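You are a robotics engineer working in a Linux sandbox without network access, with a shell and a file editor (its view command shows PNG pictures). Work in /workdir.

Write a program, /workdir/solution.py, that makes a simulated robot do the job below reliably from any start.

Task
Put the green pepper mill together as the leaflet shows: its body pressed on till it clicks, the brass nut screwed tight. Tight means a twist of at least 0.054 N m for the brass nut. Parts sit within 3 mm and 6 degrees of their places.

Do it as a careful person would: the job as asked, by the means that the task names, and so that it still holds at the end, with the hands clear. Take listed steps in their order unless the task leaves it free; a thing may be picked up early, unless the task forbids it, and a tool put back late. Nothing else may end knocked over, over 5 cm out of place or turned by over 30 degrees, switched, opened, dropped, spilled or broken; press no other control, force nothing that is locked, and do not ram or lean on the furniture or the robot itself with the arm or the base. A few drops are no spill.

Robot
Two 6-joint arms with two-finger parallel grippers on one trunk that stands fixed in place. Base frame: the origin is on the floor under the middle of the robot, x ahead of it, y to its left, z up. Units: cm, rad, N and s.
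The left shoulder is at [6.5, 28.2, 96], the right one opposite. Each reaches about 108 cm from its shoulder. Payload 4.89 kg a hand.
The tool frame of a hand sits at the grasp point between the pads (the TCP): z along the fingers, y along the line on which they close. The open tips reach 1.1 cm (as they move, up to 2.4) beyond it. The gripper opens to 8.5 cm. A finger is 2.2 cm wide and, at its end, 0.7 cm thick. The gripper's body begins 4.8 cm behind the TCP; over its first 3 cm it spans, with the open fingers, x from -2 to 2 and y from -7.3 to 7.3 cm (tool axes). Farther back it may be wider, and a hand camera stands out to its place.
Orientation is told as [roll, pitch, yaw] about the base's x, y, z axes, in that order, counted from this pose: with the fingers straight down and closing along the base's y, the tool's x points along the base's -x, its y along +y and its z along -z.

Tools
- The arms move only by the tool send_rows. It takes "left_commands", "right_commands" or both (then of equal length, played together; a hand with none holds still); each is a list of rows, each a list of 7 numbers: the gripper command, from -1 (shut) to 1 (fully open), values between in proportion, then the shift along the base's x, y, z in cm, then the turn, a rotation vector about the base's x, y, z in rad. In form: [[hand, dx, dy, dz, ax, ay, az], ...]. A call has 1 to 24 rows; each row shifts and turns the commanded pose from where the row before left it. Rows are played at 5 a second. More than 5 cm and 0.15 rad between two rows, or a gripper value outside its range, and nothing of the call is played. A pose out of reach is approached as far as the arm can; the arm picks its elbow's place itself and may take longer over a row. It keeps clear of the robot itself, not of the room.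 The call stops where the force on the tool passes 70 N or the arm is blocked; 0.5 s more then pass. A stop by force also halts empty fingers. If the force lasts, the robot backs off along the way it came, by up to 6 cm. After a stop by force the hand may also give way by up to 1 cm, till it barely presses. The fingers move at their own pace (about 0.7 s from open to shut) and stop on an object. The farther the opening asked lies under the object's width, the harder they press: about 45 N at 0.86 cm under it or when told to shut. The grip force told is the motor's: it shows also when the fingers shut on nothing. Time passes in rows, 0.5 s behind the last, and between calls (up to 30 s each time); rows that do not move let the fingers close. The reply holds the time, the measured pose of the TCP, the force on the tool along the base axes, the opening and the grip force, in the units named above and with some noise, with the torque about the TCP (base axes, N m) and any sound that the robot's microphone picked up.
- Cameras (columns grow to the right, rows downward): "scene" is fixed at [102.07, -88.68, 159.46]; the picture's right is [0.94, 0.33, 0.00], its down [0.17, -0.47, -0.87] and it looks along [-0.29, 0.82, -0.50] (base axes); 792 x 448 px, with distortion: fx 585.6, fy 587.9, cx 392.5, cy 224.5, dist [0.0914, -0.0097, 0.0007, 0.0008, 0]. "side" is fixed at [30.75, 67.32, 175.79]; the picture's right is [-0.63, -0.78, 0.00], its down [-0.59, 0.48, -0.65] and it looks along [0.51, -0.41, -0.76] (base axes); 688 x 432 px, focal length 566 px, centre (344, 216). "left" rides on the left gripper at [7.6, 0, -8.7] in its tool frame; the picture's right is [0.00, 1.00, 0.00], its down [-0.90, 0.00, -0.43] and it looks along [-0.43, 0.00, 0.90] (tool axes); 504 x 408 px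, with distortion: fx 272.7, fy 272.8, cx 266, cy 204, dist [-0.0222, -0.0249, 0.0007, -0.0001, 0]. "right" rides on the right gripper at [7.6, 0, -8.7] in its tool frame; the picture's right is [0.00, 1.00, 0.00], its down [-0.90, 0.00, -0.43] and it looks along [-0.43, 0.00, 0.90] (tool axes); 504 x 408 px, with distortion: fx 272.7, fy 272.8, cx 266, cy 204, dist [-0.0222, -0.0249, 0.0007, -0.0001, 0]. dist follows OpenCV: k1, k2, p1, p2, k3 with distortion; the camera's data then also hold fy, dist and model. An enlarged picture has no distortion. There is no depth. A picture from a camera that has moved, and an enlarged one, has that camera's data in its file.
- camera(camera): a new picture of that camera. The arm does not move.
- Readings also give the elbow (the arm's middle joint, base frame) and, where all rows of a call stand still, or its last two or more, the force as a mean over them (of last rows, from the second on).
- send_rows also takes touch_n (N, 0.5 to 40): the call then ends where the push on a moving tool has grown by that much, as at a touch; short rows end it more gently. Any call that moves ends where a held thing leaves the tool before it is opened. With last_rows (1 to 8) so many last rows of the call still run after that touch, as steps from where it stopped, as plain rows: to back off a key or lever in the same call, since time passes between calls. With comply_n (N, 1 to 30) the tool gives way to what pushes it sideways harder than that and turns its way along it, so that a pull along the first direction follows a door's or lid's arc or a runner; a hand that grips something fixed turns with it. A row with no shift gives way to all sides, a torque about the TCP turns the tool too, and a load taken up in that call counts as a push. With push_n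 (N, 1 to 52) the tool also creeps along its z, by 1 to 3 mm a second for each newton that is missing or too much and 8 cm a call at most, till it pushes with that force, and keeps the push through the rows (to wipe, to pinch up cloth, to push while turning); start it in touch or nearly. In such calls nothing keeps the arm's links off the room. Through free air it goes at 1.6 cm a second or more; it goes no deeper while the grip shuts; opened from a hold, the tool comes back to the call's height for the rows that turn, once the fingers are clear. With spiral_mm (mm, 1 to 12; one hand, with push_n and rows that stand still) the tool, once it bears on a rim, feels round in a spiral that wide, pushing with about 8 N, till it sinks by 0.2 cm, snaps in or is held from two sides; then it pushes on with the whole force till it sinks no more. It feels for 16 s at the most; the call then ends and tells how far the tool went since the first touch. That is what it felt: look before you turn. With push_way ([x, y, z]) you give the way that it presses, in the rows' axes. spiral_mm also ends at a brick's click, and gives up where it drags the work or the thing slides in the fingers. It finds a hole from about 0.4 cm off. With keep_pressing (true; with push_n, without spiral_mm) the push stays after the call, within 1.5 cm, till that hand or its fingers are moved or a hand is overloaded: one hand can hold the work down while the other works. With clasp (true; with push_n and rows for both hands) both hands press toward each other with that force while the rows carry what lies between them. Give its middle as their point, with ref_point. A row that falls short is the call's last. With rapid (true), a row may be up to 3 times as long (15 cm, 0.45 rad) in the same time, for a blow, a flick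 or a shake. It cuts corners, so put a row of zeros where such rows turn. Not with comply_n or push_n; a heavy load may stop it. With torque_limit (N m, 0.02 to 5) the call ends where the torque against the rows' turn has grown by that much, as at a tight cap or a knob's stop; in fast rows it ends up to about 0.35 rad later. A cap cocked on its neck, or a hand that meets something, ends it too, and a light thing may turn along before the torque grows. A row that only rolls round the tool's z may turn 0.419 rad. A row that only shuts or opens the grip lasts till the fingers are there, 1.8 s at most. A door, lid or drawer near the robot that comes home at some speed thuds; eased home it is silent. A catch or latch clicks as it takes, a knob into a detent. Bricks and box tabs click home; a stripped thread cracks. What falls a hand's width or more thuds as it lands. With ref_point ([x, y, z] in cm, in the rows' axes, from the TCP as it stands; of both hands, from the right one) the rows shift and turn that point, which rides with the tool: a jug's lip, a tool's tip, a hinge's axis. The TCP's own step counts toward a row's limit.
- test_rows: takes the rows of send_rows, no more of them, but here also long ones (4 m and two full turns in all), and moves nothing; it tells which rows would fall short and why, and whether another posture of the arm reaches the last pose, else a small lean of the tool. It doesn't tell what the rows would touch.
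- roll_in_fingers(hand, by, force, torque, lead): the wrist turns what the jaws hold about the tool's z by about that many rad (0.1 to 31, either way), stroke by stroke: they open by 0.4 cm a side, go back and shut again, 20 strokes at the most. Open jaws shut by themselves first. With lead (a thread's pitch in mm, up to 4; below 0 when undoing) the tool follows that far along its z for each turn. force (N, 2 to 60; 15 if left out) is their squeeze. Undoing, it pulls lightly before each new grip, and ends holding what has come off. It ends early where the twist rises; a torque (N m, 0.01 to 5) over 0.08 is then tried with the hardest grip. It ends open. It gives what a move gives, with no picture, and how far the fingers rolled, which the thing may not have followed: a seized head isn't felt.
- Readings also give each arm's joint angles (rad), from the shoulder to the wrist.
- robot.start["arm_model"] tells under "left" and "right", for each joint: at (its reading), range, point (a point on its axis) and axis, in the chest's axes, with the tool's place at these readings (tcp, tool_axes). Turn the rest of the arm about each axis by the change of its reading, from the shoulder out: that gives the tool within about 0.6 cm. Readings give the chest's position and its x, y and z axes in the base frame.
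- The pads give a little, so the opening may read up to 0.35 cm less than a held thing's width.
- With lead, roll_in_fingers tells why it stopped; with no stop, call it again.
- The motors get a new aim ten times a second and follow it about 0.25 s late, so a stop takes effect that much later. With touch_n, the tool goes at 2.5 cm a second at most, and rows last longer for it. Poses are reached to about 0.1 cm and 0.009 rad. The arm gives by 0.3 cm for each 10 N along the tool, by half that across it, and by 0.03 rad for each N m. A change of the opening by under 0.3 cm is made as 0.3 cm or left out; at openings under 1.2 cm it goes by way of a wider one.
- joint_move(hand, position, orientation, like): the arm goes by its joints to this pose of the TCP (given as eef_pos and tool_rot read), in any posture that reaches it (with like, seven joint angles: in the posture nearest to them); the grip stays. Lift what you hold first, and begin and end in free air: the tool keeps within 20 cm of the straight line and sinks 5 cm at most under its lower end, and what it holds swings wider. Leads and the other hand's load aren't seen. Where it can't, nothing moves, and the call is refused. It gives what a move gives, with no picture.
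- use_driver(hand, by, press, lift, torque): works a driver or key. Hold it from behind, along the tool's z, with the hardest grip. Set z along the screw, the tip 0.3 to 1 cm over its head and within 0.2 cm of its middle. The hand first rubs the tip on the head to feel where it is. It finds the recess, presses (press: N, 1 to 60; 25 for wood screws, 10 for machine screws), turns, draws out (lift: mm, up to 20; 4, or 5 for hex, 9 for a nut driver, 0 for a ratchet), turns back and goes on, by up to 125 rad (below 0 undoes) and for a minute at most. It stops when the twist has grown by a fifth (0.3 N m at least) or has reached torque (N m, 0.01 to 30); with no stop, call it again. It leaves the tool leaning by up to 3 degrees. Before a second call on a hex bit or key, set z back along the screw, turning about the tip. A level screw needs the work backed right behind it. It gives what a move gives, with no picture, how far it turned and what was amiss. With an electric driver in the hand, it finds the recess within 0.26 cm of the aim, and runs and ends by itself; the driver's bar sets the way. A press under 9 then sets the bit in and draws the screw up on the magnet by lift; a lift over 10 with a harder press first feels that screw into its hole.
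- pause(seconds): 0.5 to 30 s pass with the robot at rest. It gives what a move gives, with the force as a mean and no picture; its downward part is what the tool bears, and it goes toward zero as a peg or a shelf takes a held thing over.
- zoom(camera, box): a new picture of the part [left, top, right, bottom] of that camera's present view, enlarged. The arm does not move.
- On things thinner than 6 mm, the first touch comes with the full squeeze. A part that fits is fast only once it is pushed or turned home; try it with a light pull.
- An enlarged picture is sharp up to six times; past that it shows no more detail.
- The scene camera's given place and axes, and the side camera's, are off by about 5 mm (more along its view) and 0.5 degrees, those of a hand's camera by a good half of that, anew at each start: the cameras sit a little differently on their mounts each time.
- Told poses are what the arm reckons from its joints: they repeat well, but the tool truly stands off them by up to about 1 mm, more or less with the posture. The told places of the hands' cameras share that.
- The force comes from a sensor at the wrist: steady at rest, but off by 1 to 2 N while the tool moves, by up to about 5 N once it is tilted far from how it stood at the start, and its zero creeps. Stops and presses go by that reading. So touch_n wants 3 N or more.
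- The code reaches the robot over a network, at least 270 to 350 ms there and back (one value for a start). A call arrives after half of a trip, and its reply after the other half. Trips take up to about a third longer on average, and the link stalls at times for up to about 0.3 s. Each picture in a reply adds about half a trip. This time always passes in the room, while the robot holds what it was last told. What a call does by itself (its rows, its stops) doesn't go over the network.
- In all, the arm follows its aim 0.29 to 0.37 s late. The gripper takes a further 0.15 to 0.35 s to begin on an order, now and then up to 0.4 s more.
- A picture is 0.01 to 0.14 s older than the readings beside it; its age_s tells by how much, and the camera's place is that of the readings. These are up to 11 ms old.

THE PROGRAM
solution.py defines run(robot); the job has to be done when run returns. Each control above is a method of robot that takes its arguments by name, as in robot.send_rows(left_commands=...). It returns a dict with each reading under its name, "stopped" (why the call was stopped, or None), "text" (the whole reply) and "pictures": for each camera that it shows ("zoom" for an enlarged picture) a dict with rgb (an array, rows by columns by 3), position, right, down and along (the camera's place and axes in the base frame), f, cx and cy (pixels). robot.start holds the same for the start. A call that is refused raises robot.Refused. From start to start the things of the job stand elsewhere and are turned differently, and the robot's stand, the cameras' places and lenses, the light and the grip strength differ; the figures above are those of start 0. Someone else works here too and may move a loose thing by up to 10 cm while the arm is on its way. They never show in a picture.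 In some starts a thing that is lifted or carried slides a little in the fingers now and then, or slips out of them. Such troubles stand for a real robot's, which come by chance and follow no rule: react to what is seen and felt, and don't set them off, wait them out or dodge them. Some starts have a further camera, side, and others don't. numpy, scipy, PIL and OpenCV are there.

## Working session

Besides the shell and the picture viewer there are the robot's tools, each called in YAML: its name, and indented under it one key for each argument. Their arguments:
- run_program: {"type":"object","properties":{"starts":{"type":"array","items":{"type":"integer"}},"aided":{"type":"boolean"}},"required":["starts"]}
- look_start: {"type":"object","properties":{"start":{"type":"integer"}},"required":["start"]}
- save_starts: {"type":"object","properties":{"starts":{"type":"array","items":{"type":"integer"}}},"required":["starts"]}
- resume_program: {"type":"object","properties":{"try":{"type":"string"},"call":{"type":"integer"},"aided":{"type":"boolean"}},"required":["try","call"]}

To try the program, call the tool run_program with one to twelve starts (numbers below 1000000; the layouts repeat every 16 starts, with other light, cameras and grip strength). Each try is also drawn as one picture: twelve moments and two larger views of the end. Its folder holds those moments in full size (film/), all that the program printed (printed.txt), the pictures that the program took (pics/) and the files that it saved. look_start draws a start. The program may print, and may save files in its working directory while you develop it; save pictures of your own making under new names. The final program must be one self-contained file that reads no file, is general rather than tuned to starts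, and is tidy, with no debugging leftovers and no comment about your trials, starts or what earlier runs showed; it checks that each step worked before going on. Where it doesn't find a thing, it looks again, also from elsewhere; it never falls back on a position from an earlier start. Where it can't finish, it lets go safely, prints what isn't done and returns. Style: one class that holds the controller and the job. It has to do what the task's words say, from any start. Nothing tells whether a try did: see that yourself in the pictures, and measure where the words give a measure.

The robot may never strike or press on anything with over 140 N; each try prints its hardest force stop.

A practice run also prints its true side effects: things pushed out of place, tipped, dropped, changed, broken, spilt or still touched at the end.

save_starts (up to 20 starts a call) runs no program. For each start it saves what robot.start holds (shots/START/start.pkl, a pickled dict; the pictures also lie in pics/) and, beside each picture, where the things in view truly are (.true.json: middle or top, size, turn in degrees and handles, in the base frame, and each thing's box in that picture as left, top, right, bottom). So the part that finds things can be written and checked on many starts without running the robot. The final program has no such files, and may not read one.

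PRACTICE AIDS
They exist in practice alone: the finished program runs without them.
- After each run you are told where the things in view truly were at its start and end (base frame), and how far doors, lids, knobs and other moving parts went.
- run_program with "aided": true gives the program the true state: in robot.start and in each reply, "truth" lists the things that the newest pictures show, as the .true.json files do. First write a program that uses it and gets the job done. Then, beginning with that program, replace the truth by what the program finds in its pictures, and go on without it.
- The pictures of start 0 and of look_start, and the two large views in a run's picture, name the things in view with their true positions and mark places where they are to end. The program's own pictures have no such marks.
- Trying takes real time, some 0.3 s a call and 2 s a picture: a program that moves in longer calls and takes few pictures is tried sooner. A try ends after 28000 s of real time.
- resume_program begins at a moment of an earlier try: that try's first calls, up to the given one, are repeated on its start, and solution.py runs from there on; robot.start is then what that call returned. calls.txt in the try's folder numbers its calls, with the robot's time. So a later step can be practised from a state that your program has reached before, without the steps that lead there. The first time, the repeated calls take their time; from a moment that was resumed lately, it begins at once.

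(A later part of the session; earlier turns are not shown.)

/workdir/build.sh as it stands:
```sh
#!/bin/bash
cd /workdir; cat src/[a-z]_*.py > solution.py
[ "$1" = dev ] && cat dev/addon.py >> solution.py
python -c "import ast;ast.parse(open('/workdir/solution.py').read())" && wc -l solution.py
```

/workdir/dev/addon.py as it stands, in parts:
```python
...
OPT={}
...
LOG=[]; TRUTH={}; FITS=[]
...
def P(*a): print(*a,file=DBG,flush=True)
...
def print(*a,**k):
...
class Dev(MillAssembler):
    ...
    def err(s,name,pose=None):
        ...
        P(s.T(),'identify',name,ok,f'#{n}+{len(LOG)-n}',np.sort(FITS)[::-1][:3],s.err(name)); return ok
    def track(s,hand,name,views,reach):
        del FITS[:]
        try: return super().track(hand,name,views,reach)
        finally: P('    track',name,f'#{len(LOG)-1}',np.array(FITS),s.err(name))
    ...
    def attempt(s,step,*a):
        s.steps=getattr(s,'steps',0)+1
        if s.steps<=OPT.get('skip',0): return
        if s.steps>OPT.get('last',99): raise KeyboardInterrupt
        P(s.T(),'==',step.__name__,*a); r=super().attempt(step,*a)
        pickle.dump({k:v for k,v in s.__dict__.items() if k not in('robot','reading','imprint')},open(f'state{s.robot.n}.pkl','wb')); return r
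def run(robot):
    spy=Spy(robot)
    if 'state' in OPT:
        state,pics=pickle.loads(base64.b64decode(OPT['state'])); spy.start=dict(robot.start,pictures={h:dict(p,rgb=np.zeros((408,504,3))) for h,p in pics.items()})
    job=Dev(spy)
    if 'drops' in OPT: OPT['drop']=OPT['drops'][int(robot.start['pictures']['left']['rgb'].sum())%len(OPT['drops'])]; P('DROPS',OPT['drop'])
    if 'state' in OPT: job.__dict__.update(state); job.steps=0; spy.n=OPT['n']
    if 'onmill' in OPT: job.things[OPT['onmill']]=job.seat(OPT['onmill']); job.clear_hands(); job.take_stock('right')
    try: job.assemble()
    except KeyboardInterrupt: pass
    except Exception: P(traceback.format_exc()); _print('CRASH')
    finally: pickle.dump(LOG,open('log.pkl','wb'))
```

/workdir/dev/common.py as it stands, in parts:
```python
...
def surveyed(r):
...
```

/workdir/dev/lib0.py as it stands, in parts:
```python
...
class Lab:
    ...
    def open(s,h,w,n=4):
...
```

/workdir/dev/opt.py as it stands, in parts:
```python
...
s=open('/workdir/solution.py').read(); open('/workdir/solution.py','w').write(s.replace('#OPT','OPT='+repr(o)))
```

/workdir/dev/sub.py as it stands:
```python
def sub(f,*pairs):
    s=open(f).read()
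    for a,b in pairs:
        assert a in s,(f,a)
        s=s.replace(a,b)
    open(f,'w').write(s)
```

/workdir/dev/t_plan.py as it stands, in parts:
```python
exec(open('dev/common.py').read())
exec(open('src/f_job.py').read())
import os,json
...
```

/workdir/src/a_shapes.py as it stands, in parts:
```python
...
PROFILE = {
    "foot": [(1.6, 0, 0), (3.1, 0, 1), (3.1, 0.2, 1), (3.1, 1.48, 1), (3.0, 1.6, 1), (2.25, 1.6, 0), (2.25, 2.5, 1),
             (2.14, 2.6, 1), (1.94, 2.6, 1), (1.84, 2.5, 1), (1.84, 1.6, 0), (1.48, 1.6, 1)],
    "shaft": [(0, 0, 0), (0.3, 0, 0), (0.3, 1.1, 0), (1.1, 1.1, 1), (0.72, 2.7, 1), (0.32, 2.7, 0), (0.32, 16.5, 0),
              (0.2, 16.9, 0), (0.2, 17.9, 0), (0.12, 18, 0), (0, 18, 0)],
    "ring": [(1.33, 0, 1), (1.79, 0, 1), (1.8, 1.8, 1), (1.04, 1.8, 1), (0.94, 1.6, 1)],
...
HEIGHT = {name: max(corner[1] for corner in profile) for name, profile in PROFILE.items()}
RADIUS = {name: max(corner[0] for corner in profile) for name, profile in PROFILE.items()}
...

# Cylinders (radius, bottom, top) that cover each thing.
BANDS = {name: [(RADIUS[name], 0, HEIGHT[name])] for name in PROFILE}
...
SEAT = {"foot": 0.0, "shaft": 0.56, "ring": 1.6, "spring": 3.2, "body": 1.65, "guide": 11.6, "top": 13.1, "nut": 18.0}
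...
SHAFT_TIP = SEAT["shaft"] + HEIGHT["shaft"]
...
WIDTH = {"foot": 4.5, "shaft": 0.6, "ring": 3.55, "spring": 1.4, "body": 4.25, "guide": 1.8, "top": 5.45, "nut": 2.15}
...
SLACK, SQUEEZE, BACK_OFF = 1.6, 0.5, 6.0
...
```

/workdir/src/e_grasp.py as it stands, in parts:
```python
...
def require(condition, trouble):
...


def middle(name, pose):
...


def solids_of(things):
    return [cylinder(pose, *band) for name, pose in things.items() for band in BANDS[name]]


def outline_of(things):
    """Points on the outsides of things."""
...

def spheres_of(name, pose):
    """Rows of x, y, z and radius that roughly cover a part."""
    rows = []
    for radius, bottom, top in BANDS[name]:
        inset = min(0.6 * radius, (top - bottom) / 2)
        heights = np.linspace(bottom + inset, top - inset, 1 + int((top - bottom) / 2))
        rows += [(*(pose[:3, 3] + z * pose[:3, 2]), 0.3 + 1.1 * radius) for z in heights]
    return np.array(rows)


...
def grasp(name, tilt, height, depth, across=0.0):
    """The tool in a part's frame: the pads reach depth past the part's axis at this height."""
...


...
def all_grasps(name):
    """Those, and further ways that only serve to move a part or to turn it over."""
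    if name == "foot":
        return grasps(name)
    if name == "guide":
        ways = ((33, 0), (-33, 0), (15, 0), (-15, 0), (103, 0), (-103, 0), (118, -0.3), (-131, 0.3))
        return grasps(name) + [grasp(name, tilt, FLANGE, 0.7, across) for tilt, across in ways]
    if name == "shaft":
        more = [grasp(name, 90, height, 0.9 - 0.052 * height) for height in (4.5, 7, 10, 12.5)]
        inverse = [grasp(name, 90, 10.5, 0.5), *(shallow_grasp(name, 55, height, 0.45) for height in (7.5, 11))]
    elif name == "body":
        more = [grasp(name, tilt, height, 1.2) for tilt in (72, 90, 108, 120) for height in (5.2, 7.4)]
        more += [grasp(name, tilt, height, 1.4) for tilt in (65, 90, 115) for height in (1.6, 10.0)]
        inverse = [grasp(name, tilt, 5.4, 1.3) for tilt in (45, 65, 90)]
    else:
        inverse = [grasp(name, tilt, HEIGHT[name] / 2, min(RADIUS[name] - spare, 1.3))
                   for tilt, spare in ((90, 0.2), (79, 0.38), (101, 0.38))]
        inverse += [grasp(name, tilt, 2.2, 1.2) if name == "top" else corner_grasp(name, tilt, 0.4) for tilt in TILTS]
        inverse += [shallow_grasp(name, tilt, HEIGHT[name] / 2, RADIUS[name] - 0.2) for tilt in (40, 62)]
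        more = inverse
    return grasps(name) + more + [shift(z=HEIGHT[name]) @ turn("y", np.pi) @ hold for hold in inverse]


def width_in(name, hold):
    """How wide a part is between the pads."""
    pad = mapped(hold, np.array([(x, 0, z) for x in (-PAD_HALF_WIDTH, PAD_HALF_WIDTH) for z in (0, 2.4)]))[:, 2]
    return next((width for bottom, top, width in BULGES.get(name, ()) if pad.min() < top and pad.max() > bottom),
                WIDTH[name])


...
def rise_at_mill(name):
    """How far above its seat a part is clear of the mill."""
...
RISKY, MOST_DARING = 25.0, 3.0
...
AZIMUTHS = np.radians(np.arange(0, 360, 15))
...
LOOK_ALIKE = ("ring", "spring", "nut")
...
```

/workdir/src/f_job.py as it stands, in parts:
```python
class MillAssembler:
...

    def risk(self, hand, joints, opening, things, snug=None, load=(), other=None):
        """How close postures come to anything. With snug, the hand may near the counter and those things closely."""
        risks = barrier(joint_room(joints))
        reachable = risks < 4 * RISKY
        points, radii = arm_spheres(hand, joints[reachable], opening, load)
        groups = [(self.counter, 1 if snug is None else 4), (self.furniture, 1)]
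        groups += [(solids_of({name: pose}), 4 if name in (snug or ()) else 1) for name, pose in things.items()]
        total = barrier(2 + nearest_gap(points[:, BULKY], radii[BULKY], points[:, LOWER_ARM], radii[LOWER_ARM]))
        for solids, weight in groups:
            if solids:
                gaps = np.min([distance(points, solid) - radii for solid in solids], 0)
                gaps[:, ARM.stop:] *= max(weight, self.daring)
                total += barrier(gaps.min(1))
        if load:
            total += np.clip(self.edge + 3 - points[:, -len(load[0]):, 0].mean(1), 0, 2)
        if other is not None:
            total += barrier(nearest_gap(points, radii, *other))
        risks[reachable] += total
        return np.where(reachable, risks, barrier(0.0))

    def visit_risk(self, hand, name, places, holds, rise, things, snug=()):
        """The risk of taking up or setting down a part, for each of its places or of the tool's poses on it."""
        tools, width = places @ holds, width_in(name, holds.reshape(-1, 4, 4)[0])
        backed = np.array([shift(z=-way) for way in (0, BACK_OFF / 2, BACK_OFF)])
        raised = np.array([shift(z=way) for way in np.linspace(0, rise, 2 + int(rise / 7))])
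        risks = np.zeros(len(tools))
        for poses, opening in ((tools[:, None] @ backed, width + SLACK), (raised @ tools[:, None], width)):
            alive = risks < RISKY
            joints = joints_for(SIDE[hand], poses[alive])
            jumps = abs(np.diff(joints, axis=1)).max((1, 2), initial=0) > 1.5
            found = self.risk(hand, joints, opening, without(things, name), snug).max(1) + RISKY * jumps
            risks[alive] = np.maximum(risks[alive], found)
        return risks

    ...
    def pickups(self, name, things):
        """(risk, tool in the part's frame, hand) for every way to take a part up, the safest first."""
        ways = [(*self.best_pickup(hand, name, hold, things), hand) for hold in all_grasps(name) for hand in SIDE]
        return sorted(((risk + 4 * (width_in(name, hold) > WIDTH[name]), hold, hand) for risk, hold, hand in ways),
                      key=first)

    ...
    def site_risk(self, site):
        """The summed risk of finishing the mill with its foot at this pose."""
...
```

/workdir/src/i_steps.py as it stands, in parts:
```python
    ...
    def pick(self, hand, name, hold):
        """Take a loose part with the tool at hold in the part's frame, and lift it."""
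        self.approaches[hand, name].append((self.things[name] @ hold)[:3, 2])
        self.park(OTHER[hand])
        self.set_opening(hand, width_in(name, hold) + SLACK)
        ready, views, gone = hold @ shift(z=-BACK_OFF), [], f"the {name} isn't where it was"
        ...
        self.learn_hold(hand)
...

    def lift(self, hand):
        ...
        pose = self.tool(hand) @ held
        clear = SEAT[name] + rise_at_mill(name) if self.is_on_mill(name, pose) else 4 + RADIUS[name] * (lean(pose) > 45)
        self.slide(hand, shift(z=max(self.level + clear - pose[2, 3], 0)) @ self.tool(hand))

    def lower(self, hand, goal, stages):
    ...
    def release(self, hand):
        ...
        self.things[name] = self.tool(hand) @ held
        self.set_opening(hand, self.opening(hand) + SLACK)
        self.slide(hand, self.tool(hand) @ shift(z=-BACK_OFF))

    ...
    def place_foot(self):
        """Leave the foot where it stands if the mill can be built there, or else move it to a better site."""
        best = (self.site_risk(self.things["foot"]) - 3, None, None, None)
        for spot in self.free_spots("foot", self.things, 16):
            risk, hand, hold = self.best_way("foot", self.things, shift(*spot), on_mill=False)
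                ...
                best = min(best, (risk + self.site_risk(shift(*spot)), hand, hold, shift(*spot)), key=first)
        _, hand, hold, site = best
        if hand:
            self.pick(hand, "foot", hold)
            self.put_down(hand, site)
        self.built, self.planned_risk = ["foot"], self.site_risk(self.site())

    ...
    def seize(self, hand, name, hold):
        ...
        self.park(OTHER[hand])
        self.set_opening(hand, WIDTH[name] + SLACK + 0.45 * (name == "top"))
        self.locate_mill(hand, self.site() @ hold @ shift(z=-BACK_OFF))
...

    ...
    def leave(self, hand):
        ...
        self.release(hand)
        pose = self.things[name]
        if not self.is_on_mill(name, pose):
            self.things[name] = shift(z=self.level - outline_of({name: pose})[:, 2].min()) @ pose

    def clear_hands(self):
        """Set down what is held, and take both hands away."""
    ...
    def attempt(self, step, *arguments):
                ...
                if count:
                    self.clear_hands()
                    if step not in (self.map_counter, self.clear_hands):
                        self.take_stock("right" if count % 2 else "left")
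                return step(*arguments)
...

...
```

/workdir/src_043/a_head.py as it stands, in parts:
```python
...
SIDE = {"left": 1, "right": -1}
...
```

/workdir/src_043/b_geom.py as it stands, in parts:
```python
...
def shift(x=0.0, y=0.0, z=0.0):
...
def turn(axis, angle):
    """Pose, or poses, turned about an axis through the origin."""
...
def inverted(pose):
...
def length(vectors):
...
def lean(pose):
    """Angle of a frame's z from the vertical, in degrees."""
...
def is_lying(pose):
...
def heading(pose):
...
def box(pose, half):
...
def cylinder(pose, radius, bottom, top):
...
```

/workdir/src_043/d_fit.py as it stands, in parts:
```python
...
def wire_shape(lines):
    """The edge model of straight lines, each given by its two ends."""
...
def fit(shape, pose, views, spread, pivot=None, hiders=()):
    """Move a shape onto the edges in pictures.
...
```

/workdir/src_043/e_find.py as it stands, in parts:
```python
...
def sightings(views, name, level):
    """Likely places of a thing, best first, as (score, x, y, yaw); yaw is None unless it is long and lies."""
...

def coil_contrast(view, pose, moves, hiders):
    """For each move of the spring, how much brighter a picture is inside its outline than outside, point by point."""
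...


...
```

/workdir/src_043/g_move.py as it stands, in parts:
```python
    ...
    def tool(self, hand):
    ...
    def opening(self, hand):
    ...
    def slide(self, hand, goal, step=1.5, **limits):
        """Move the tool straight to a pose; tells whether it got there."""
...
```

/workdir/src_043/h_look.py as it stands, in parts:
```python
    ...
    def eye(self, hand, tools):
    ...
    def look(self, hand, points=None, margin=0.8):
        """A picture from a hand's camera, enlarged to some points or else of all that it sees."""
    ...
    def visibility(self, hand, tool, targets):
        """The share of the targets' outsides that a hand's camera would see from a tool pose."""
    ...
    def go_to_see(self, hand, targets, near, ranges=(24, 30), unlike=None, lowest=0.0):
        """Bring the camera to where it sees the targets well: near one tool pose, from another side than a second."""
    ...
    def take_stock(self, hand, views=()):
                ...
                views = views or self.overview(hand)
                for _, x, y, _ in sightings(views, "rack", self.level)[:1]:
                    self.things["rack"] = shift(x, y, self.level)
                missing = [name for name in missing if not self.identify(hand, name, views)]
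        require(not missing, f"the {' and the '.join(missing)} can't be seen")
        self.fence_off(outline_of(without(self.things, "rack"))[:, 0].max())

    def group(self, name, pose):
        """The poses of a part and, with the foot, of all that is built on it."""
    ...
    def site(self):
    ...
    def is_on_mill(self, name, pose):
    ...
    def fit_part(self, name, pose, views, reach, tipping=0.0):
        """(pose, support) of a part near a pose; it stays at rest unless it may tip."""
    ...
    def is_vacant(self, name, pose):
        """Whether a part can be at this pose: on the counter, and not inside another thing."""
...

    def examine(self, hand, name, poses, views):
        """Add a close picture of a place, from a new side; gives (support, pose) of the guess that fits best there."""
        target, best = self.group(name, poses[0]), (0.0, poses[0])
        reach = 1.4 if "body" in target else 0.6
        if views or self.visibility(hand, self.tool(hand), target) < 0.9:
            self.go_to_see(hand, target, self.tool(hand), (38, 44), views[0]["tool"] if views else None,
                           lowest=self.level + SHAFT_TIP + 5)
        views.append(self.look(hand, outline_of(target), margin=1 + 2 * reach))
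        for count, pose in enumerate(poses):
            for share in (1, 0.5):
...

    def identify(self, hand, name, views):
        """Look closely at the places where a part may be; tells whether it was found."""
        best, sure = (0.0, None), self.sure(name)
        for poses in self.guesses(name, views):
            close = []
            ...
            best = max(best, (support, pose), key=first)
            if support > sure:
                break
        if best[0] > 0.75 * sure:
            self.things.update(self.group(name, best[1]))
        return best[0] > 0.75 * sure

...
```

```bash
cd /workdir; cp -r src src_048; cat > /tmp/e.py <<'E'
exec(open('/workdir/dev/sub.py').read())
sub('src/a_shapes.py',('''# Cylinders (radius''','''# Half the length, width and height of the block in which the shaft stands.
RACK = np.array([3.5, 3.0, 0.9])

# Cylinders (radius'''))
sub('src/e_find.py',('''def coil_contrast(''','''def rack_pose(views, level):
    """The pose of the shaft's rack, from the edges of its top, or None."""
    corners = RACK * [(1, 1, 2), (1, -1, 2), (-1, -1, 2), (-1, 1, 2)]
    shape, best = wire_shape(list(zip(corners, np.roll(corners, 1, 0)))), (None, 0.0)
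    for (_, x, y, _), yaw in itertools.product(sightings(views, "rack", level)[:1], np.radians(range(0, 180, 20))):
        pose, support = fit(shape, shift(x, y, level) @ turn("z", yaw), views, (0.4, 0.4, 0.03, 0, 0, 0.12))
        if support > best[1]:
            best = pose, support
    return best


def coil_contrast('''))
E
python /tmp/e.py; cat > /tmp/a.py <<'E'
exec(open('/workdir/dev/common.py').read())
for r in sorted(glob.glob('runs/047_start*'))[:]+sorted(glob.glob('runs/043_start*'))[4:8]:
    r=r[5:]; L,V=surveyed(r); T=L[-1]['truth']; T=[v['truth']['rack'] for v in L if 'rack' in v['truth']][0]
    out=[]
    for vs in (V,V[:5],V[5:]):
        t=time.time(); p,s=rack_pose(vs,L[14]['things']['shaft'][2,3]-0.7)
        yaw=[v for k,v in T.items() if 'turn' in k or 'yaw' in k][0]
        out.append(f"{s:.2f} {length(p[:2,3]-T['centre'][:2]):.2f} {(np.degrees(heading(p))-yaw+90)%180-90:4.0f}")
    print(r[-3:],*out,f'{time.time()-t:.1f}s',sep=' | ')
E
OMP_NUM_THREADS=1 python /tmp/a.py
```

```text
148 | 0.27 0.07    0 | 0.38 0.12    1 | 0.38 0.09    1 | 0.9s
149 | 0.27 0.20   -0 | 0.34 0.16    0 | 0.30 0.30    0 | 0.9s
150 | 0.29 0.39   -0 | 0.39 0.29    2 | 0.36 0.43    0 | 0.8s
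151 | 0.37 0.07    0 | 0.34 0.08    0 | 0.41 0.06    0 | 0.8s
152 | 0.31 0.27    0 | 0.40 0.26   -0 | 0.41 0.17    0 | 0.8s
153 | 0.26 0.20    1 | 0.35 0.08    0 | 0.33 0.21    1 | 0.8s
154 | 0.36 0.19    0 | 0.38 0.20    0 | 0.36 0.13    1 | 0.8s
155 | 0.24 0.18    0 | 0.34 0.13    1 | 0.41 0.29    1 | 0.8s
156 | 0.27 0.14   -0 | 0.34 0.21   -1 | 0.35 0.13    0 | 0.8s
157 | 0.29 0.06    0 | 0.36 0.09    0 | 0.32 0.09    1 | 0.8s
158 | 0.39 0.29    0 | 0.40 0.30    0 | 0.41 0.25    0 | 0.8s
159 | 0.26 0.27    1 | 0.40 0.19    1 | 0.47 0.27    1 | 0.8s
140 | 0.32 0.05   -1 | 0.37 0.02   -0 | 0.40 0.12    1 | 0.8s
141 | 0.37 0.21    0 | 0.39 0.23    0 | 0.39 0.21    1 | 0.8s
142 | 0.39 0.24    0 | 0.40 0.21    0 | 0.42 0.26    0 | 0.8s
143 | 0.23 0.23    0 | 0.43 0.25    1 | 0.42 0.22    0 | 0.8s
```

```bash
cd /workdir; cat > /tmp/e.py <<'E'
exec(open('/workdir/dev/sub.py').read())
sub('src/e_find.py',('''    shape, best = wire_shape(list(zip(corners, np.roll(corners, 1, 0)))), (None, 0.0)
    for (_, x, y, _), yaw in itertools.product(sightings(views, "rack", level)[:1], np.radians(range(0, 180, 20))):
        pose, support = fit(shape, shift(x, y, level) @ turn("z", yaw), views, (0.4, 0.4, 0.03, 0, 0, 0.12))
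        if support > best[1]:
            best = pose, support
    return best
''','''    shape = wire_shape(list(zip(corners, np.roll(corners, 1, 0))))
    fits = [fit(shape, shift(x, y, level) @ turn("z", yaw), views, (0.4, 0.4, 0.03, 0, 0, 0.12))
            for _, x, y, _ in sightings(views, "rack", level)[:1] for yaw in np.radians(range(0, 180, 20))]
    return max((found for found in fits if found[1] > 0.12), key=lambda found: found[1], default=[None])[0]
'''))
sub('src/e_grasp.py',('''    return [cylinder(pose, *band) for name, pose in things.items() for band in BANDS[name]]
''','''    return [box(pose @ shift(z=RACK[2]), RACK + [0.15, 0.15, 0]) if name == "rack" else cylinder(pose, *band)
            for name, pose in things.items() for band in BANDS[name]]
'''),
('''def spheres_of(''','''def grounded(name, pose, level):
    """A pose raised or lowered until the part's lowest point is at this level."""
    lowest = min(pose[2, 3] + z * pose[2, 2] - radius * length(pose[2, :2]) for radius, z, _ in PROFILE[name])
    return shift(z=level - lowest) @ pose


def propped_poses(name, pose, level):
    """Poses near a resting one that a part may have if it has landed on something."""
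    centre = shift(*middle(name, pose))
    tilts = [] if is_lying(pose) else [turn(np.array([np.cos(a), np.sin(a), 0]), 0.5) for a in AZIMUTHS[::4]]
    return [grounded(name, pose, level + 2 * RACK[2]),
            *(grounded(name, centre @ tilt @ inverted(centre) @ pose, level) for tilt in (np.eye(4), *tilts))]


def spheres_of('''),
('''        more = inverse
''','''        more = inverse + [grasp(name, 90, HEIGHT[name] / 2, RADIUS[name] - spare) @ turn("z", roll) @ shift(aside)
                          for roll in (-np.pi / 2, np.pi / 2) for spare, aside in ((0.3, 0), (0.4, 0.7), (0.4, -0.7))
                          if name in LOOK_ALIKE]
'''),
('''    """How wide a part is between the pads."""
''','''    """How wide a part is between the pads, which may also hold it from end to end."""
    if abs(hold[2, 1]) > 0.9:
        return HEIGHT[name]
'''))
sub('src/f_job.py',('width_in(name, hold) > WIDTH[name]','width_in(name, hold) != WIDTH[name]'),
('backed, width + SLACK)','backed, width + self.slack())'),
('''    def risk(self, hand''','''    def slack(self):
        """How much wider than a part the fingers open."""
        return SLACK / self.daring ** 0.5

    def risk(self, hand'''))
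sub('src/h_look.py',('''                for _, x, y, _ in sightings(views, "rack", self.level)[:1]:
                    self.things["rack"] = shift(x, y, self.level)
''','''                rack = rack_pose(views, self.level)
                if rack is not None:
                    self.things["rack"] = rack
'''),
('''        require(not missing, f"the {' and the '.join(missing)} can't be seen")
''','''        missing = [name for name in missing if name not in self.things]
        require(not missing, f"the {' and the '.join(missing)} can't be seen")
'''),
('''    def examine(self, hand, name, poses, views):
        """Add a close picture of a place, from a new side; gives (support, pose) of the guess that fits best there."""
        target, best = self.group(name, poses[0]), (0.0, poses[0])
        reach = 1.4 if "body" in target else 0.6
        if views or self.visibility(hand, self.tool(hand), target) < 0.9:
            self.go_to_see(hand, target, self.tool(hand), (38, 44), views[0]["tool"] if views else None,
                           lowest=self.level + SHAFT_TIP + 5)
        views.append(self.look(hand, outline_of(target), margin=1 + 2 * reach))
        for count''','''    def add_view(self, hand, target, views, margin):
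        """Add a close picture of a place, from a new side."""
        if views or self.visibility(hand, self.tool(hand), target) < 0.9:
            self.go_to_see(hand, target, self.tool(hand), (38, 44), views[0]["tool"] if views else None,
                           lowest=self.level + SHAFT_TIP + 5)
        views.append(self.look(hand, outline_of(target), margin))

    def examine(self, hand, name, poses, views):
        """Look at a place once more; gives (support, pose) of the guess that fits best there."""
        target, best = self.group(name, poses[0]), (0.0, poses[0])
        reach = 1.4 if "body" in target else 0.6
        self.add_view(hand, target, views, 1 + 2 * reach)
        for count'''),
('''    def identify(self, hand, name, views):
        """Look closely at the places where a part may be; tells whether it was found."""
        best, sure = (0.0, None), self.sure(name)
''','''    def examine_propped(self, hand, name, poses, views):
        """(support, pose) of a part at a place, from two sides, if it need not rest flat on the counter."""
        if len(views) < 2:
            self.add_view(hand, {name: poses[0]}, views, 2.8)
        best = (0.0, poses[0])
        for pose in (propped for pose in poses for propped in propped_poses(name, pose, self.level)):
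            for reach, tipping in ((0.8, 0.25), (0.3, 0.1)):
                pose, support = self.fit_part(name, pose, views, reach, tipping)
            if self.is_vacant(name, pose) and grounded(name, pose, self.level)[2, 3] < pose[2, 3] + 0.4:
                best = max(best, (support, pose), key=first)
        return best

    def identify(self, hand, name, views):
        """Look closely at the places where a part may be; tells whether it was found."""
        best, sure, places = (0.0, None), self.sure(name), []
'''),
('''            if support > sure:
                break
        if best[0] > 0.75 * sure:
''','''            places.append((poses, close))
            if support > sure:
                break
        if best[0] < 0.85 * sure and name not in (*self.built, "spring"):
            for poses, close in places[:3]:
                support, pose = self.examine_propped(hand, name, poses, close)
                if support > max(best[0] + 0.08, 0.85 * sure):
                    best = support, pose
                    break
        if best[0] > 0.75 * sure:
'''))
sub('src/i_steps.py',('width_in(name, hold) + SLACK)','width_in(name, hold) + self.slack())'),
('self.opening(hand) + SLACK)','self.opening(hand) + self.slack())'),
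('WIDTH[name] + SLACK + 0.45','WIDTH[name] + self.slack() + 0.45'),
('''        clear = SEAT[name] + rise_at_mill(name) if self.is_on_mill(name, pose) else 4 + RADIUS[name] * (lean(pose) > 45)
        self.slide(hand, shift(z=max(self.level + clear - pose[2, 3], 0)) @ self.tool(hand))
''','''        clear = self.level + (SEAT[name] + rise_at_mill(name) if self.is_on_mill(name, pose) else 4)
        self.slide(hand, shift(z=max((grounded(name, pose, clear) - pose)[2, 3], 0)) @ self.tool(hand))
'''),
('''        pose = self.things[name]
        if not self.is_on_mill(name, pose):
            self.things[name] = shift(z=self.level - outline_of({name: pose})[:, 2].min()) @ pose
''','''        if not self.is_on_mill(name, self.things[name]):
            self.things[name] = grounded(name, self.things[name], self.level)
'''),
('''        best = (self.site_risk(self.things["foot"]) - 3, None, None, None)
''','''        stands = lean(self.things["foot"]) < 5 and self.things["foot"][2, 3] < self.level + 0.6
        best = (self.site_risk(self.site()) - 3 if stands else np.inf, None, None, None)
'''),
('''        _, hand, hold, site = best
        if hand:
''','''        _, hand, hold, site = best
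        require(hand or stands, "no hand can get at the foot")
        if hand:
'''),
('''                    self.clear_hands()
                    if step''','''                    self.clear_hands()
                    self.daring = MOST_DARING if count > 2 else self.daring
                    if step'''))
sub('dev/addon.py',("        if s.steps<=OPT.get('skip',0): return","        if s.steps<=OPT.get('skip',0) or s.steps in OPT.get('omit',()): return"),
("    if 'onmill' in OPT","    if 'built' in OPT: job.built=list(OPT['built'])\n    for k,(x,y) in OPT.get('known',{}).items(): job.things[k]=shift(x,y,90)\n    if 'onmill' in OPT"),
("    def track(s,","""    def examine_propped(s,hand,name,poses,views):
        t=time.time(); r=super().examine_propped(hand,name,poses,views); P('    PROPPED',name,f'#{len(LOG)-1} {r[0]:.2f}',middle(name,r[1]),s.err(name,r[1]),f'{time.time()-t:.0f}s'); return r
    def track(s,"""))
E
python /tmp/e.py; python dev/opt.py "dict(known={'guide':(74.6,2.0)},last=3)"; grep -n "pickups\|best_pickup" src/*.py | cut -c1-150
```

```text
2145 solution.py
src/f_job.py:64:    def best_pickup(self, hand, name, hold, things):
src/f_job.py:100:                    risk, turned = self.best_pickup(hand, name, hold, things)
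src/f_job.py:156:    def pickups(self, name, things):
src/f_job.py:158:        ways = [(*self.best_pickup(hand, name, hold, things), hand) for hold in all_grasps(name) for hand in SIDE]
src/f_job.py:164:        pickups, moves = self.pickups(name, things), []
src/f_job.py:167:            for risk, hold, hand in pickups:
src/f_job.py:201:            if gap < 0.6 or len(way) < 3 or self.pickups(name, {**loose, **self.group("foot", site)})[0][0] > RISKY / 2:
```

resume_program:
  try: "048_start206"
  call: 186
  aided: true

```text
start 206: the program crashed; ended at 363 s after 0 calls; force stops 0; side effects: none; picture: runs/049_start206/film.png
truly, at the start (base frame, cm): mill foot middle [85.7, 5.9, 91.3], turned -87.0 degrees; mill shaft middle [86.0, -5.0, 99.7], turned -64.0 degrees; grinding ring middle [73.5, -10.5, 90.9], turned 54.0 degrees; mill spring middle [79.5, -14.3, 91.2], turned 60.0 degrees; shaft guide middle [74.6, 2.0, 91.3], turned -92.0 degrees; green mill top middle [76.1, 16.8, 92.2], turned -19.0 degrees; green mill body middle [85.1, 16.5, 92.7], turned 83.0 degrees; brass nut middle [78.8, 10.5, 90.8], turned 86.0 degrees; leaflet middle [81.0, 44.6, 103.3], turned -94.0 degrees; dish cloth middle [81.7, -33.2, 90.1], its own corners [[69.6, -20.8, 90.3], [69.1, -44.5, 90.1], [93.0, -45.1, 90.1], [93.5, -21.4, 90.1]], 100% lying open; shaft rack middle [86.0, -5.0, 90.9], turned -64.0 degrees
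truly, at the end (base frame, cm): mill foot middle [74.0, 1.6, 92.8], turned -71.0 degrees; mill shaft middle [86.0, -5.0, 99.7], turned -64.0 degrees; grinding ring middle [73.5, -10.5, 90.9], turned 54.0 degrees; mill spring middle [79.5, -14.3, 91.2], turned 60.0 degrees; shaft guide middle [74.9, 3.9, 91.3], turned -90.0 degrees; green mill top middle [76.1, 16.8, 92.2], turned -19.0 degrees; green mill body middle [85.1, 16.5, 92.7], turned 83.0 degrees; brass nut middle [78.8, 10.5, 90.8], turned 86.0 degrees
truly, parts that move: salt mill head turns from 0 (shut) to 360 (open) degrees: 0 at the start, 0 to 0 on the way, 0 at the end; salt mill nut turns from 0 (shut) to 180 (open) degrees: 0 at the start, 0 to 0 on the way, 0 at the end
Traceback (most recent call last):
  File "solution.py", line 2136, in run
    job=Dev(spy)
  File "solution.py", line 958, in __init__
    self.mount = {hand: inverted(camera_pose(robot.start["pictures"][hand])) @ self.tool(hand) for hand in SIDE}
                                             ~~~~~~~~~~~~~~~~~~~~~~~^^^^^^
KeyError: 'left'
```

```bash
cd /workdir; cat > dev/last.sh <<'E'
#!/bin/bash
# last.sh START [n]: short log of the newest run of that start
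r=$(ls -d /workdir/runs/*_start$1 | tail -1); echo ${r##*/}
grep -v "identify .* True.*lean 0/0\|track\|twist\|rolled\|nut \[\|SEES\|hold #.* 0\.[0-9] err" $r/dbg.txt | sed 's/  */ /g; s/\[ /[/g; s/ \]/]/g' | cut -c1-130 | head -${2:-40}
E
chmod +x dev/last.sh; dev/last.sh 206
```

```text
049_start206
```

```bash
cd /workdir; python - <<'E'
exec(open('/workdir/dev/sub.py').read())
sub('dev/addon.py',("    job=Dev(spy)\n","    elif 'left' not in robot.start['pictures']:\n        rs={h:spy.camera(camera=h) for h in SIDE}; spy.start=dict(rs['right'],pictures={h:rs[h]['pictures'][h] for h in SIDE})\n    job=Dev(spy)\n    if 'known' in OPT or 'built' in OPT: job.asked={h:job.opening(h) for h in SIDE}\n"))
E
python dev/opt.py "dict(known={'guide':(74.6,2.0)},last=3)"
```

```text
2148 solution.py
```

resume_program:
  try: "048_start206"
  call: 186
  aided: true

```text
start 206: the program crashed; ended at 364 s after 2 calls; force stops 0; side effects: none; picture: runs/050_start206/film.png
truly, at the start (base frame, cm): mill foot middle [85.7, 5.9, 91.3], turned -87.0 degrees; mill shaft middle [86.0, -5.0, 99.7], turned -64.0 degrees; grinding ring middle [73.5, -10.5, 90.9], turned 54.0 degrees; mill spring middle [79.5, -14.3, 91.2], turned 60.0 degrees; shaft guide middle [74.6, 2.0, 91.3], turned -92.0 degrees; green mill top middle [76.1, 16.8, 92.2], turned -19.0 degrees; green mill body middle [85.1, 16.5, 92.7], turned 83.0 degrees; brass nut middle [78.8, 10.5, 90.8], turned 86.0 degrees; leaflet middle [81.0, 44.6, 103.3], turned -94.0 degrees; dish cloth middle [81.7, -33.2, 90.1], its own corners [[69.6, -20.8, 90.3], [69.1, -44.5, 90.1], [93.0, -45.1, 90.1], [93.5, -21.4, 90.1]], 100% lying open; shaft rack middle [86.0, -5.0, 90.9], turned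 -64.0 degrees
truly, at the end (base frame, cm): mill foot middle [74.0, 1.6, 92.8], turned -71.0 degrees; mill shaft middle [86.0, -5.0, 99.7], turned -64.0 degrees; grinding ring middle [73.5, -10.5, 90.9], turned 54.0 degrees; mill spring middle [79.5, -14.3, 91.2], turned 60.0 degrees; shaft guide middle [74.9, 3.9, 91.3], turned -90.0 degrees; green mill top middle [76.1, 16.8, 92.2], turned -19.0 degrees; green mill body middle [85.1, 16.5, 92.7], turned 83.0 degrees; brass nut middle [78.8, 10.5, 90.8], turned 86.0 degrees
Traceback (most recent call last):
  File "solution.py", line 2138, in run
    job=Dev(spy)
  File "solution.py", line 958, in __init__
    self.mount = {hand: inverted(camera_pose(robot.start["pictures"][hand])) @ self.tool(hand) for hand in SIDE}
                                                                               ~~~~~~~~~^^^^^^
  File "solution.py", line 1226, in tool
    pose = shift(*(self.reading[hand + "_eef_pos"] + self.bias[hand]))
                   ~~~~~~~~~~~~^^^^^^^^^^^^^^^^^^^
KeyError: 'left_eef_pos'
```

```bash
cd /workdir; dev/last.sh 206; python dev/opt.py "dict(built=['foot','shaft','ring'],omit=(2,3,4),last=5)"
```

```text
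050_start206
2148 solution.py
```

resume_program:
  try: "048_start203"
  call: 267
  aided: true

```text
start 203: the program crashed; ended at 531 s after 2 calls; force stops 0; side effects: none; picture: runs/051_start203/film.png
truly, at the start (base frame, cm): mill foot middle [81.4, -1.0, 91.3], turned 13.0 degrees; mill shaft middle [87.2, -10.2, 99.7], turned -80.0 degrees; grinding ring middle [73.1, -7.8, 90.9], turned -120.0 degrees; mill spring middle [77.9, -15.4, 91.2], turned -49.0 degrees; shaft guide middle [74.7, 15.4, 91.3], turned -6.0 degrees; green mill top middle [72.1, 6.4, 92.2], turned 54.0 degrees; green mill body middle [84.7, 14.0, 92.7], turned -120.0 degrees; brass nut middle [87.1, -17.9, 90.8], turned 90.0 degrees; leaflet middle [81.4, 43.7, 103.3], turned -89.0 degrees
truly, at the end (base frame, cm): mill foot middle [73.0, -1.1, 91.3], turned 13.0 degrees; mill shaft middle [73.0, -1.1, 99.6], turned -59.0 degrees; grinding ring middle [73.0, -1.1, 92.5], turned -133.0 degrees; mill spring middle [86.7, -3.9, 90.7], turned 42.0 degrees; shaft guide middle [74.7, 15.4, 91.3], turned -6.0 degrees; green mill top middle [72.1, 6.4, 92.2], turned 54.0 degrees; green mill body middle [84.7, 14.0, 92.7], turned -120.0 degrees; brass nut middle [87.1, -17.9, 90.8], turned 90.0 degrees
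truly, parts that move: salt mill nut turns from 0 (shut) to 180 (open) degrees: 0 at the start, 0 to 0 on the way, 0 at the end; salt mill head turns from 0 (shut) to 360 (open) degrees: 0 at the start, 0 to 0 on the way, 0 at the end
Traceback (most recent call last):
  File "solution.py", line 2138, in run
    job=Dev(spy)
  File "solution.py", line 958, in __init__
    self.mount = {hand: inverted(camera_pose(robot.start["pictures"][hand])) @ self.tool(hand) for hand in SIDE}
                                                                               ~~~~~~~~~^^^^^^
  File "solution.py", line 1226, in tool
    pose = shift(*(self.reading[hand + "_eef_pos"] + self.bias[hand]))
                   ~~~~~~~~~~~~^^^^^^^^^^^^^^^^^^^
KeyError: 'left_eef_pos'
```

```bash
cd /workdir; dev/last.sh 203
```

```text
051_start203
```

```bash
cd /workdir; python - <<'E'
exec(open('/workdir/dev/sub.py').read())
sub('dev/addon.py',("spy.start=dict(rs['right'],","spy.start=dict(spy.pause(seconds=.5),"))
E
python dev/opt.py "dict(known={'guide':(74.6,2.0)},last=3)"
```

```text
2148 solution.py
```

resume_program:
  try: "048_start206"
  call: 186
  aided: true

```text
start 206: the program ran to its end; ended at 876 s after 244 calls; force stops 0; side effects: none; picture: runs/052_start206/film.png
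truly, at the start (base frame, cm): mill foot middle [85.7, 5.9, 91.3], turned -87.0 degrees; mill shaft middle [86.0, -5.0, 99.7], turned -64.0 degrees; grinding ring middle [73.5, -10.5, 90.9], turned 54.0 degrees; mill spring middle [79.5, -14.3, 91.2], turned 60.0 degrees; shaft guide middle [74.6, 2.0, 91.3], turned -92.0 degrees; green mill top middle [76.1, 16.8, 92.2], turned -19.0 degrees; green mill body middle [85.1, 16.5, 92.7], turned 83.0 degrees; brass nut middle [78.8, 10.5, 90.8], turned 86.0 degrees; leaflet middle [81.0, 44.6, 103.3], turned -94.0 degrees; dish cloth middle [81.7, -33.2, 90.1], its own corners [[69.6, -20.8, 90.3], [69.1, -44.5, 90.1], [93.0, -45.1, 90.1], [93.5, -21.4, 90.1]], 100% lying open; shaft rack middle [86.0, -5.0, 90.9], turned -64.0 degrees
truly, at the end (base frame, cm): mill foot middle [74.0, 1.6, 92.8], turned -71.0 degrees; mill shaft middle [86.0, -5.0, 99.7], turned -64.0 degrees; grinding ring middle [73.5, -10.5, 90.9], turned 54.0 degrees; mill spring middle [79.5, -14.3, 91.2], turned 60.0 degrees; shaft guide middle [74.9, 3.9, 91.3], turned -90.0 degrees; green mill top middle [76.1, 16.8, 92.2], turned -19.0 degrees; green mill body middle [85.1, 16.5, 92.7], turned 83.0 degrees; brass nut middle [78.8, 10.5, 90.8], turned 86.0 degrees
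Trouble: the foot can't be seen.
Trouble: the foot can't be seen.
Trouble: the foot can't be seen.
Trouble: the foot can't be seen.
Trouble: the foot can't be seen.
Not done: find the parts, place the foot, put on the shaft, put on the ring, put on the spring, put on the body, press the body home, put on the guide, put on the top, put on the nut, tighten the nut.
```

```bash
cd /workdir; dev/last.sh 206
```

```text
052_start206
[3|365] == map_counter
[31|419] identify body True #13+1 [0.72 0.72 0.41] err[-0.11 -0.02 0.11] lean 91/91
[32|419] identify foot False #15+0 [] true [74.0, 1.6, 92.8]
 PROPPED guide #17 0.27 [74.33 1.96 91.85] err[-0.57 -1.94 0.55] lean 27/0 5s
 PROPPED guide #18 0.26 [73.45 -10.58 91.24] err[-1.45 -14.48 -0.06] lean 156/0 22s
[38|438] identify guide False #15+4 [0.36 0.36 0.33] err[-0.3 -1.9 -0.05] lean 0/0
[52|484] identify foot False #27+0 [] true [74.0, 1.6, 92.8]
 PROPPED guide #28 0.32 [74.33 1.5 92.] err[-0.57 -2.4 0.7] lean 38/0 3s
[55|490] identify guide False #27+2 [0.35 0.33 0.32] err[-0.3 -1.9 -0.05] lean 0/0
Trouble: the foot can't be seen.
[81|540] identify body True #42+1 [0.69 0.69] err[-0.07 -0.05 0.07] lean 91/91
[82|540] identify foot False #44+0 [] true [74.0, 1.6, 92.8]
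 PROPPED guide #45 0.29 [75.55 1.91 92.22] err[0.65 -1.99 0.92] lean 38/0 3s
[85|549] identify guide False #44+2 [0.29 0.29 0.27] err[-0.3 -1.9 -0.05] lean 0/0
[99|576] identify foot False #54+0 [] true [74.0, 1.6, 92.8]
 PROPPED guide #55 0.33 [74.27 1.45 92.12] err[-0.63 -2.45 0.82] lean 34/0 3s
[102|582] identify guide False #54+2 [0.35 0.33 0.33] err[-0.3 -1.9 -0.05] lean 0/0
Trouble: the foot can't be seen.
[128|633] identify body True #69+1 [0.7 0.69] err[-0.07 -0.04 0.14] lean 91/91
[129|633] identify foot False #71+0 [] true [74.0, 1.6, 92.8]
 PROPPED guide #72 0.32 [74.76 0.62 91.52] err[-0.14 -3.28 0.22] lean 52/0 3s
[132|643] identify guide False #71+2 [0.32 0.3 0.27] err[-0.3 -1.9 -0.05] lean 0/0
[146|671] identify foot False #81+0 [] true [74.0, 1.6, 92.8]
 PROPPED guide #82 0.33 [74.36 1.51 92.01] err[-0.54 -2.39 0.71] lean 36/0 3s
[149|676] identify guide False #81+2 [0.33 0.32 0.29] err[-0.3 -1.9 -0.05] lean 0/0
Trouble: the foot can't be seen.
[175|728] identify body True #96+1 [0.69 0.69] err[-0.04 -0.03 0.07] lean 91/91
[176|728] identify foot False #98+0 [] true [74.0, 1.6, 92.8]
 PROPPED guide #99 0.29 [73.86 0.85 91.71] err[-1.04 -3.05 0.41] lean 29/0 3s
[179|738] identify guide False #98+2 [0.29 0.28 0.28] err[-0.3 -1.9 -0.05] lean 0/0
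[193|766] identify foot False #108+0 [] true [74.0, 1.6, 92.8]
 PROPPED guide #109 0.26 [74.18 1.73 91.2] err[-0.72 -2.17 -0.1] lean 13/0 3s
[196|771] identify guide False #108+2 [0.33 0.32 0.29] err[-0.3 -1.9 -0.05] lean 0/0
Trouble: the foot can't be seen.
[222|824] identify body True #123+1 [0.69 0.69] err[-0.03 -0.03 0.08] lean 91/91
[223|824] identify foot False #125+0 [] true [74.0, 1.6, 92.8]
 PROPPED guide #126 0.30 [75.68 1.91 92.08] err[0.78 -1.99 0.78] lean 39/0 3s
[226|834] identify guide False #125+2 [0.3 0.27 0.25] err[-0.3 -1.9 -0.05] lean 0/0
[240|862] identify foot False #135+0 [] true [74.0, 1.6, 92.8]
 PROPPED guide #136 0.33 [74.33 1.51 91.95] err[-0.57 -2.39 0.65] lean 32/0 3s
```

```bash
cd /workdir; ls; wc -l src/*
```

```text
build.sh
dev
pics
runs
shots
solution.py
src
src_037
src_043
src_048
start0
summ.py
    22 src/a_head.py
    61 src/a_shapes.py
   184 src/b_geom.py
   121 src/c_cam.py
   176 src/d_fit.py
   167 src/e_find.py
   215 src/e_grasp.py
   209 src/f_job.py
   128 src/g_move.py
   345 src/h_look.py
   378 src/i_steps.py
  2006 total
```

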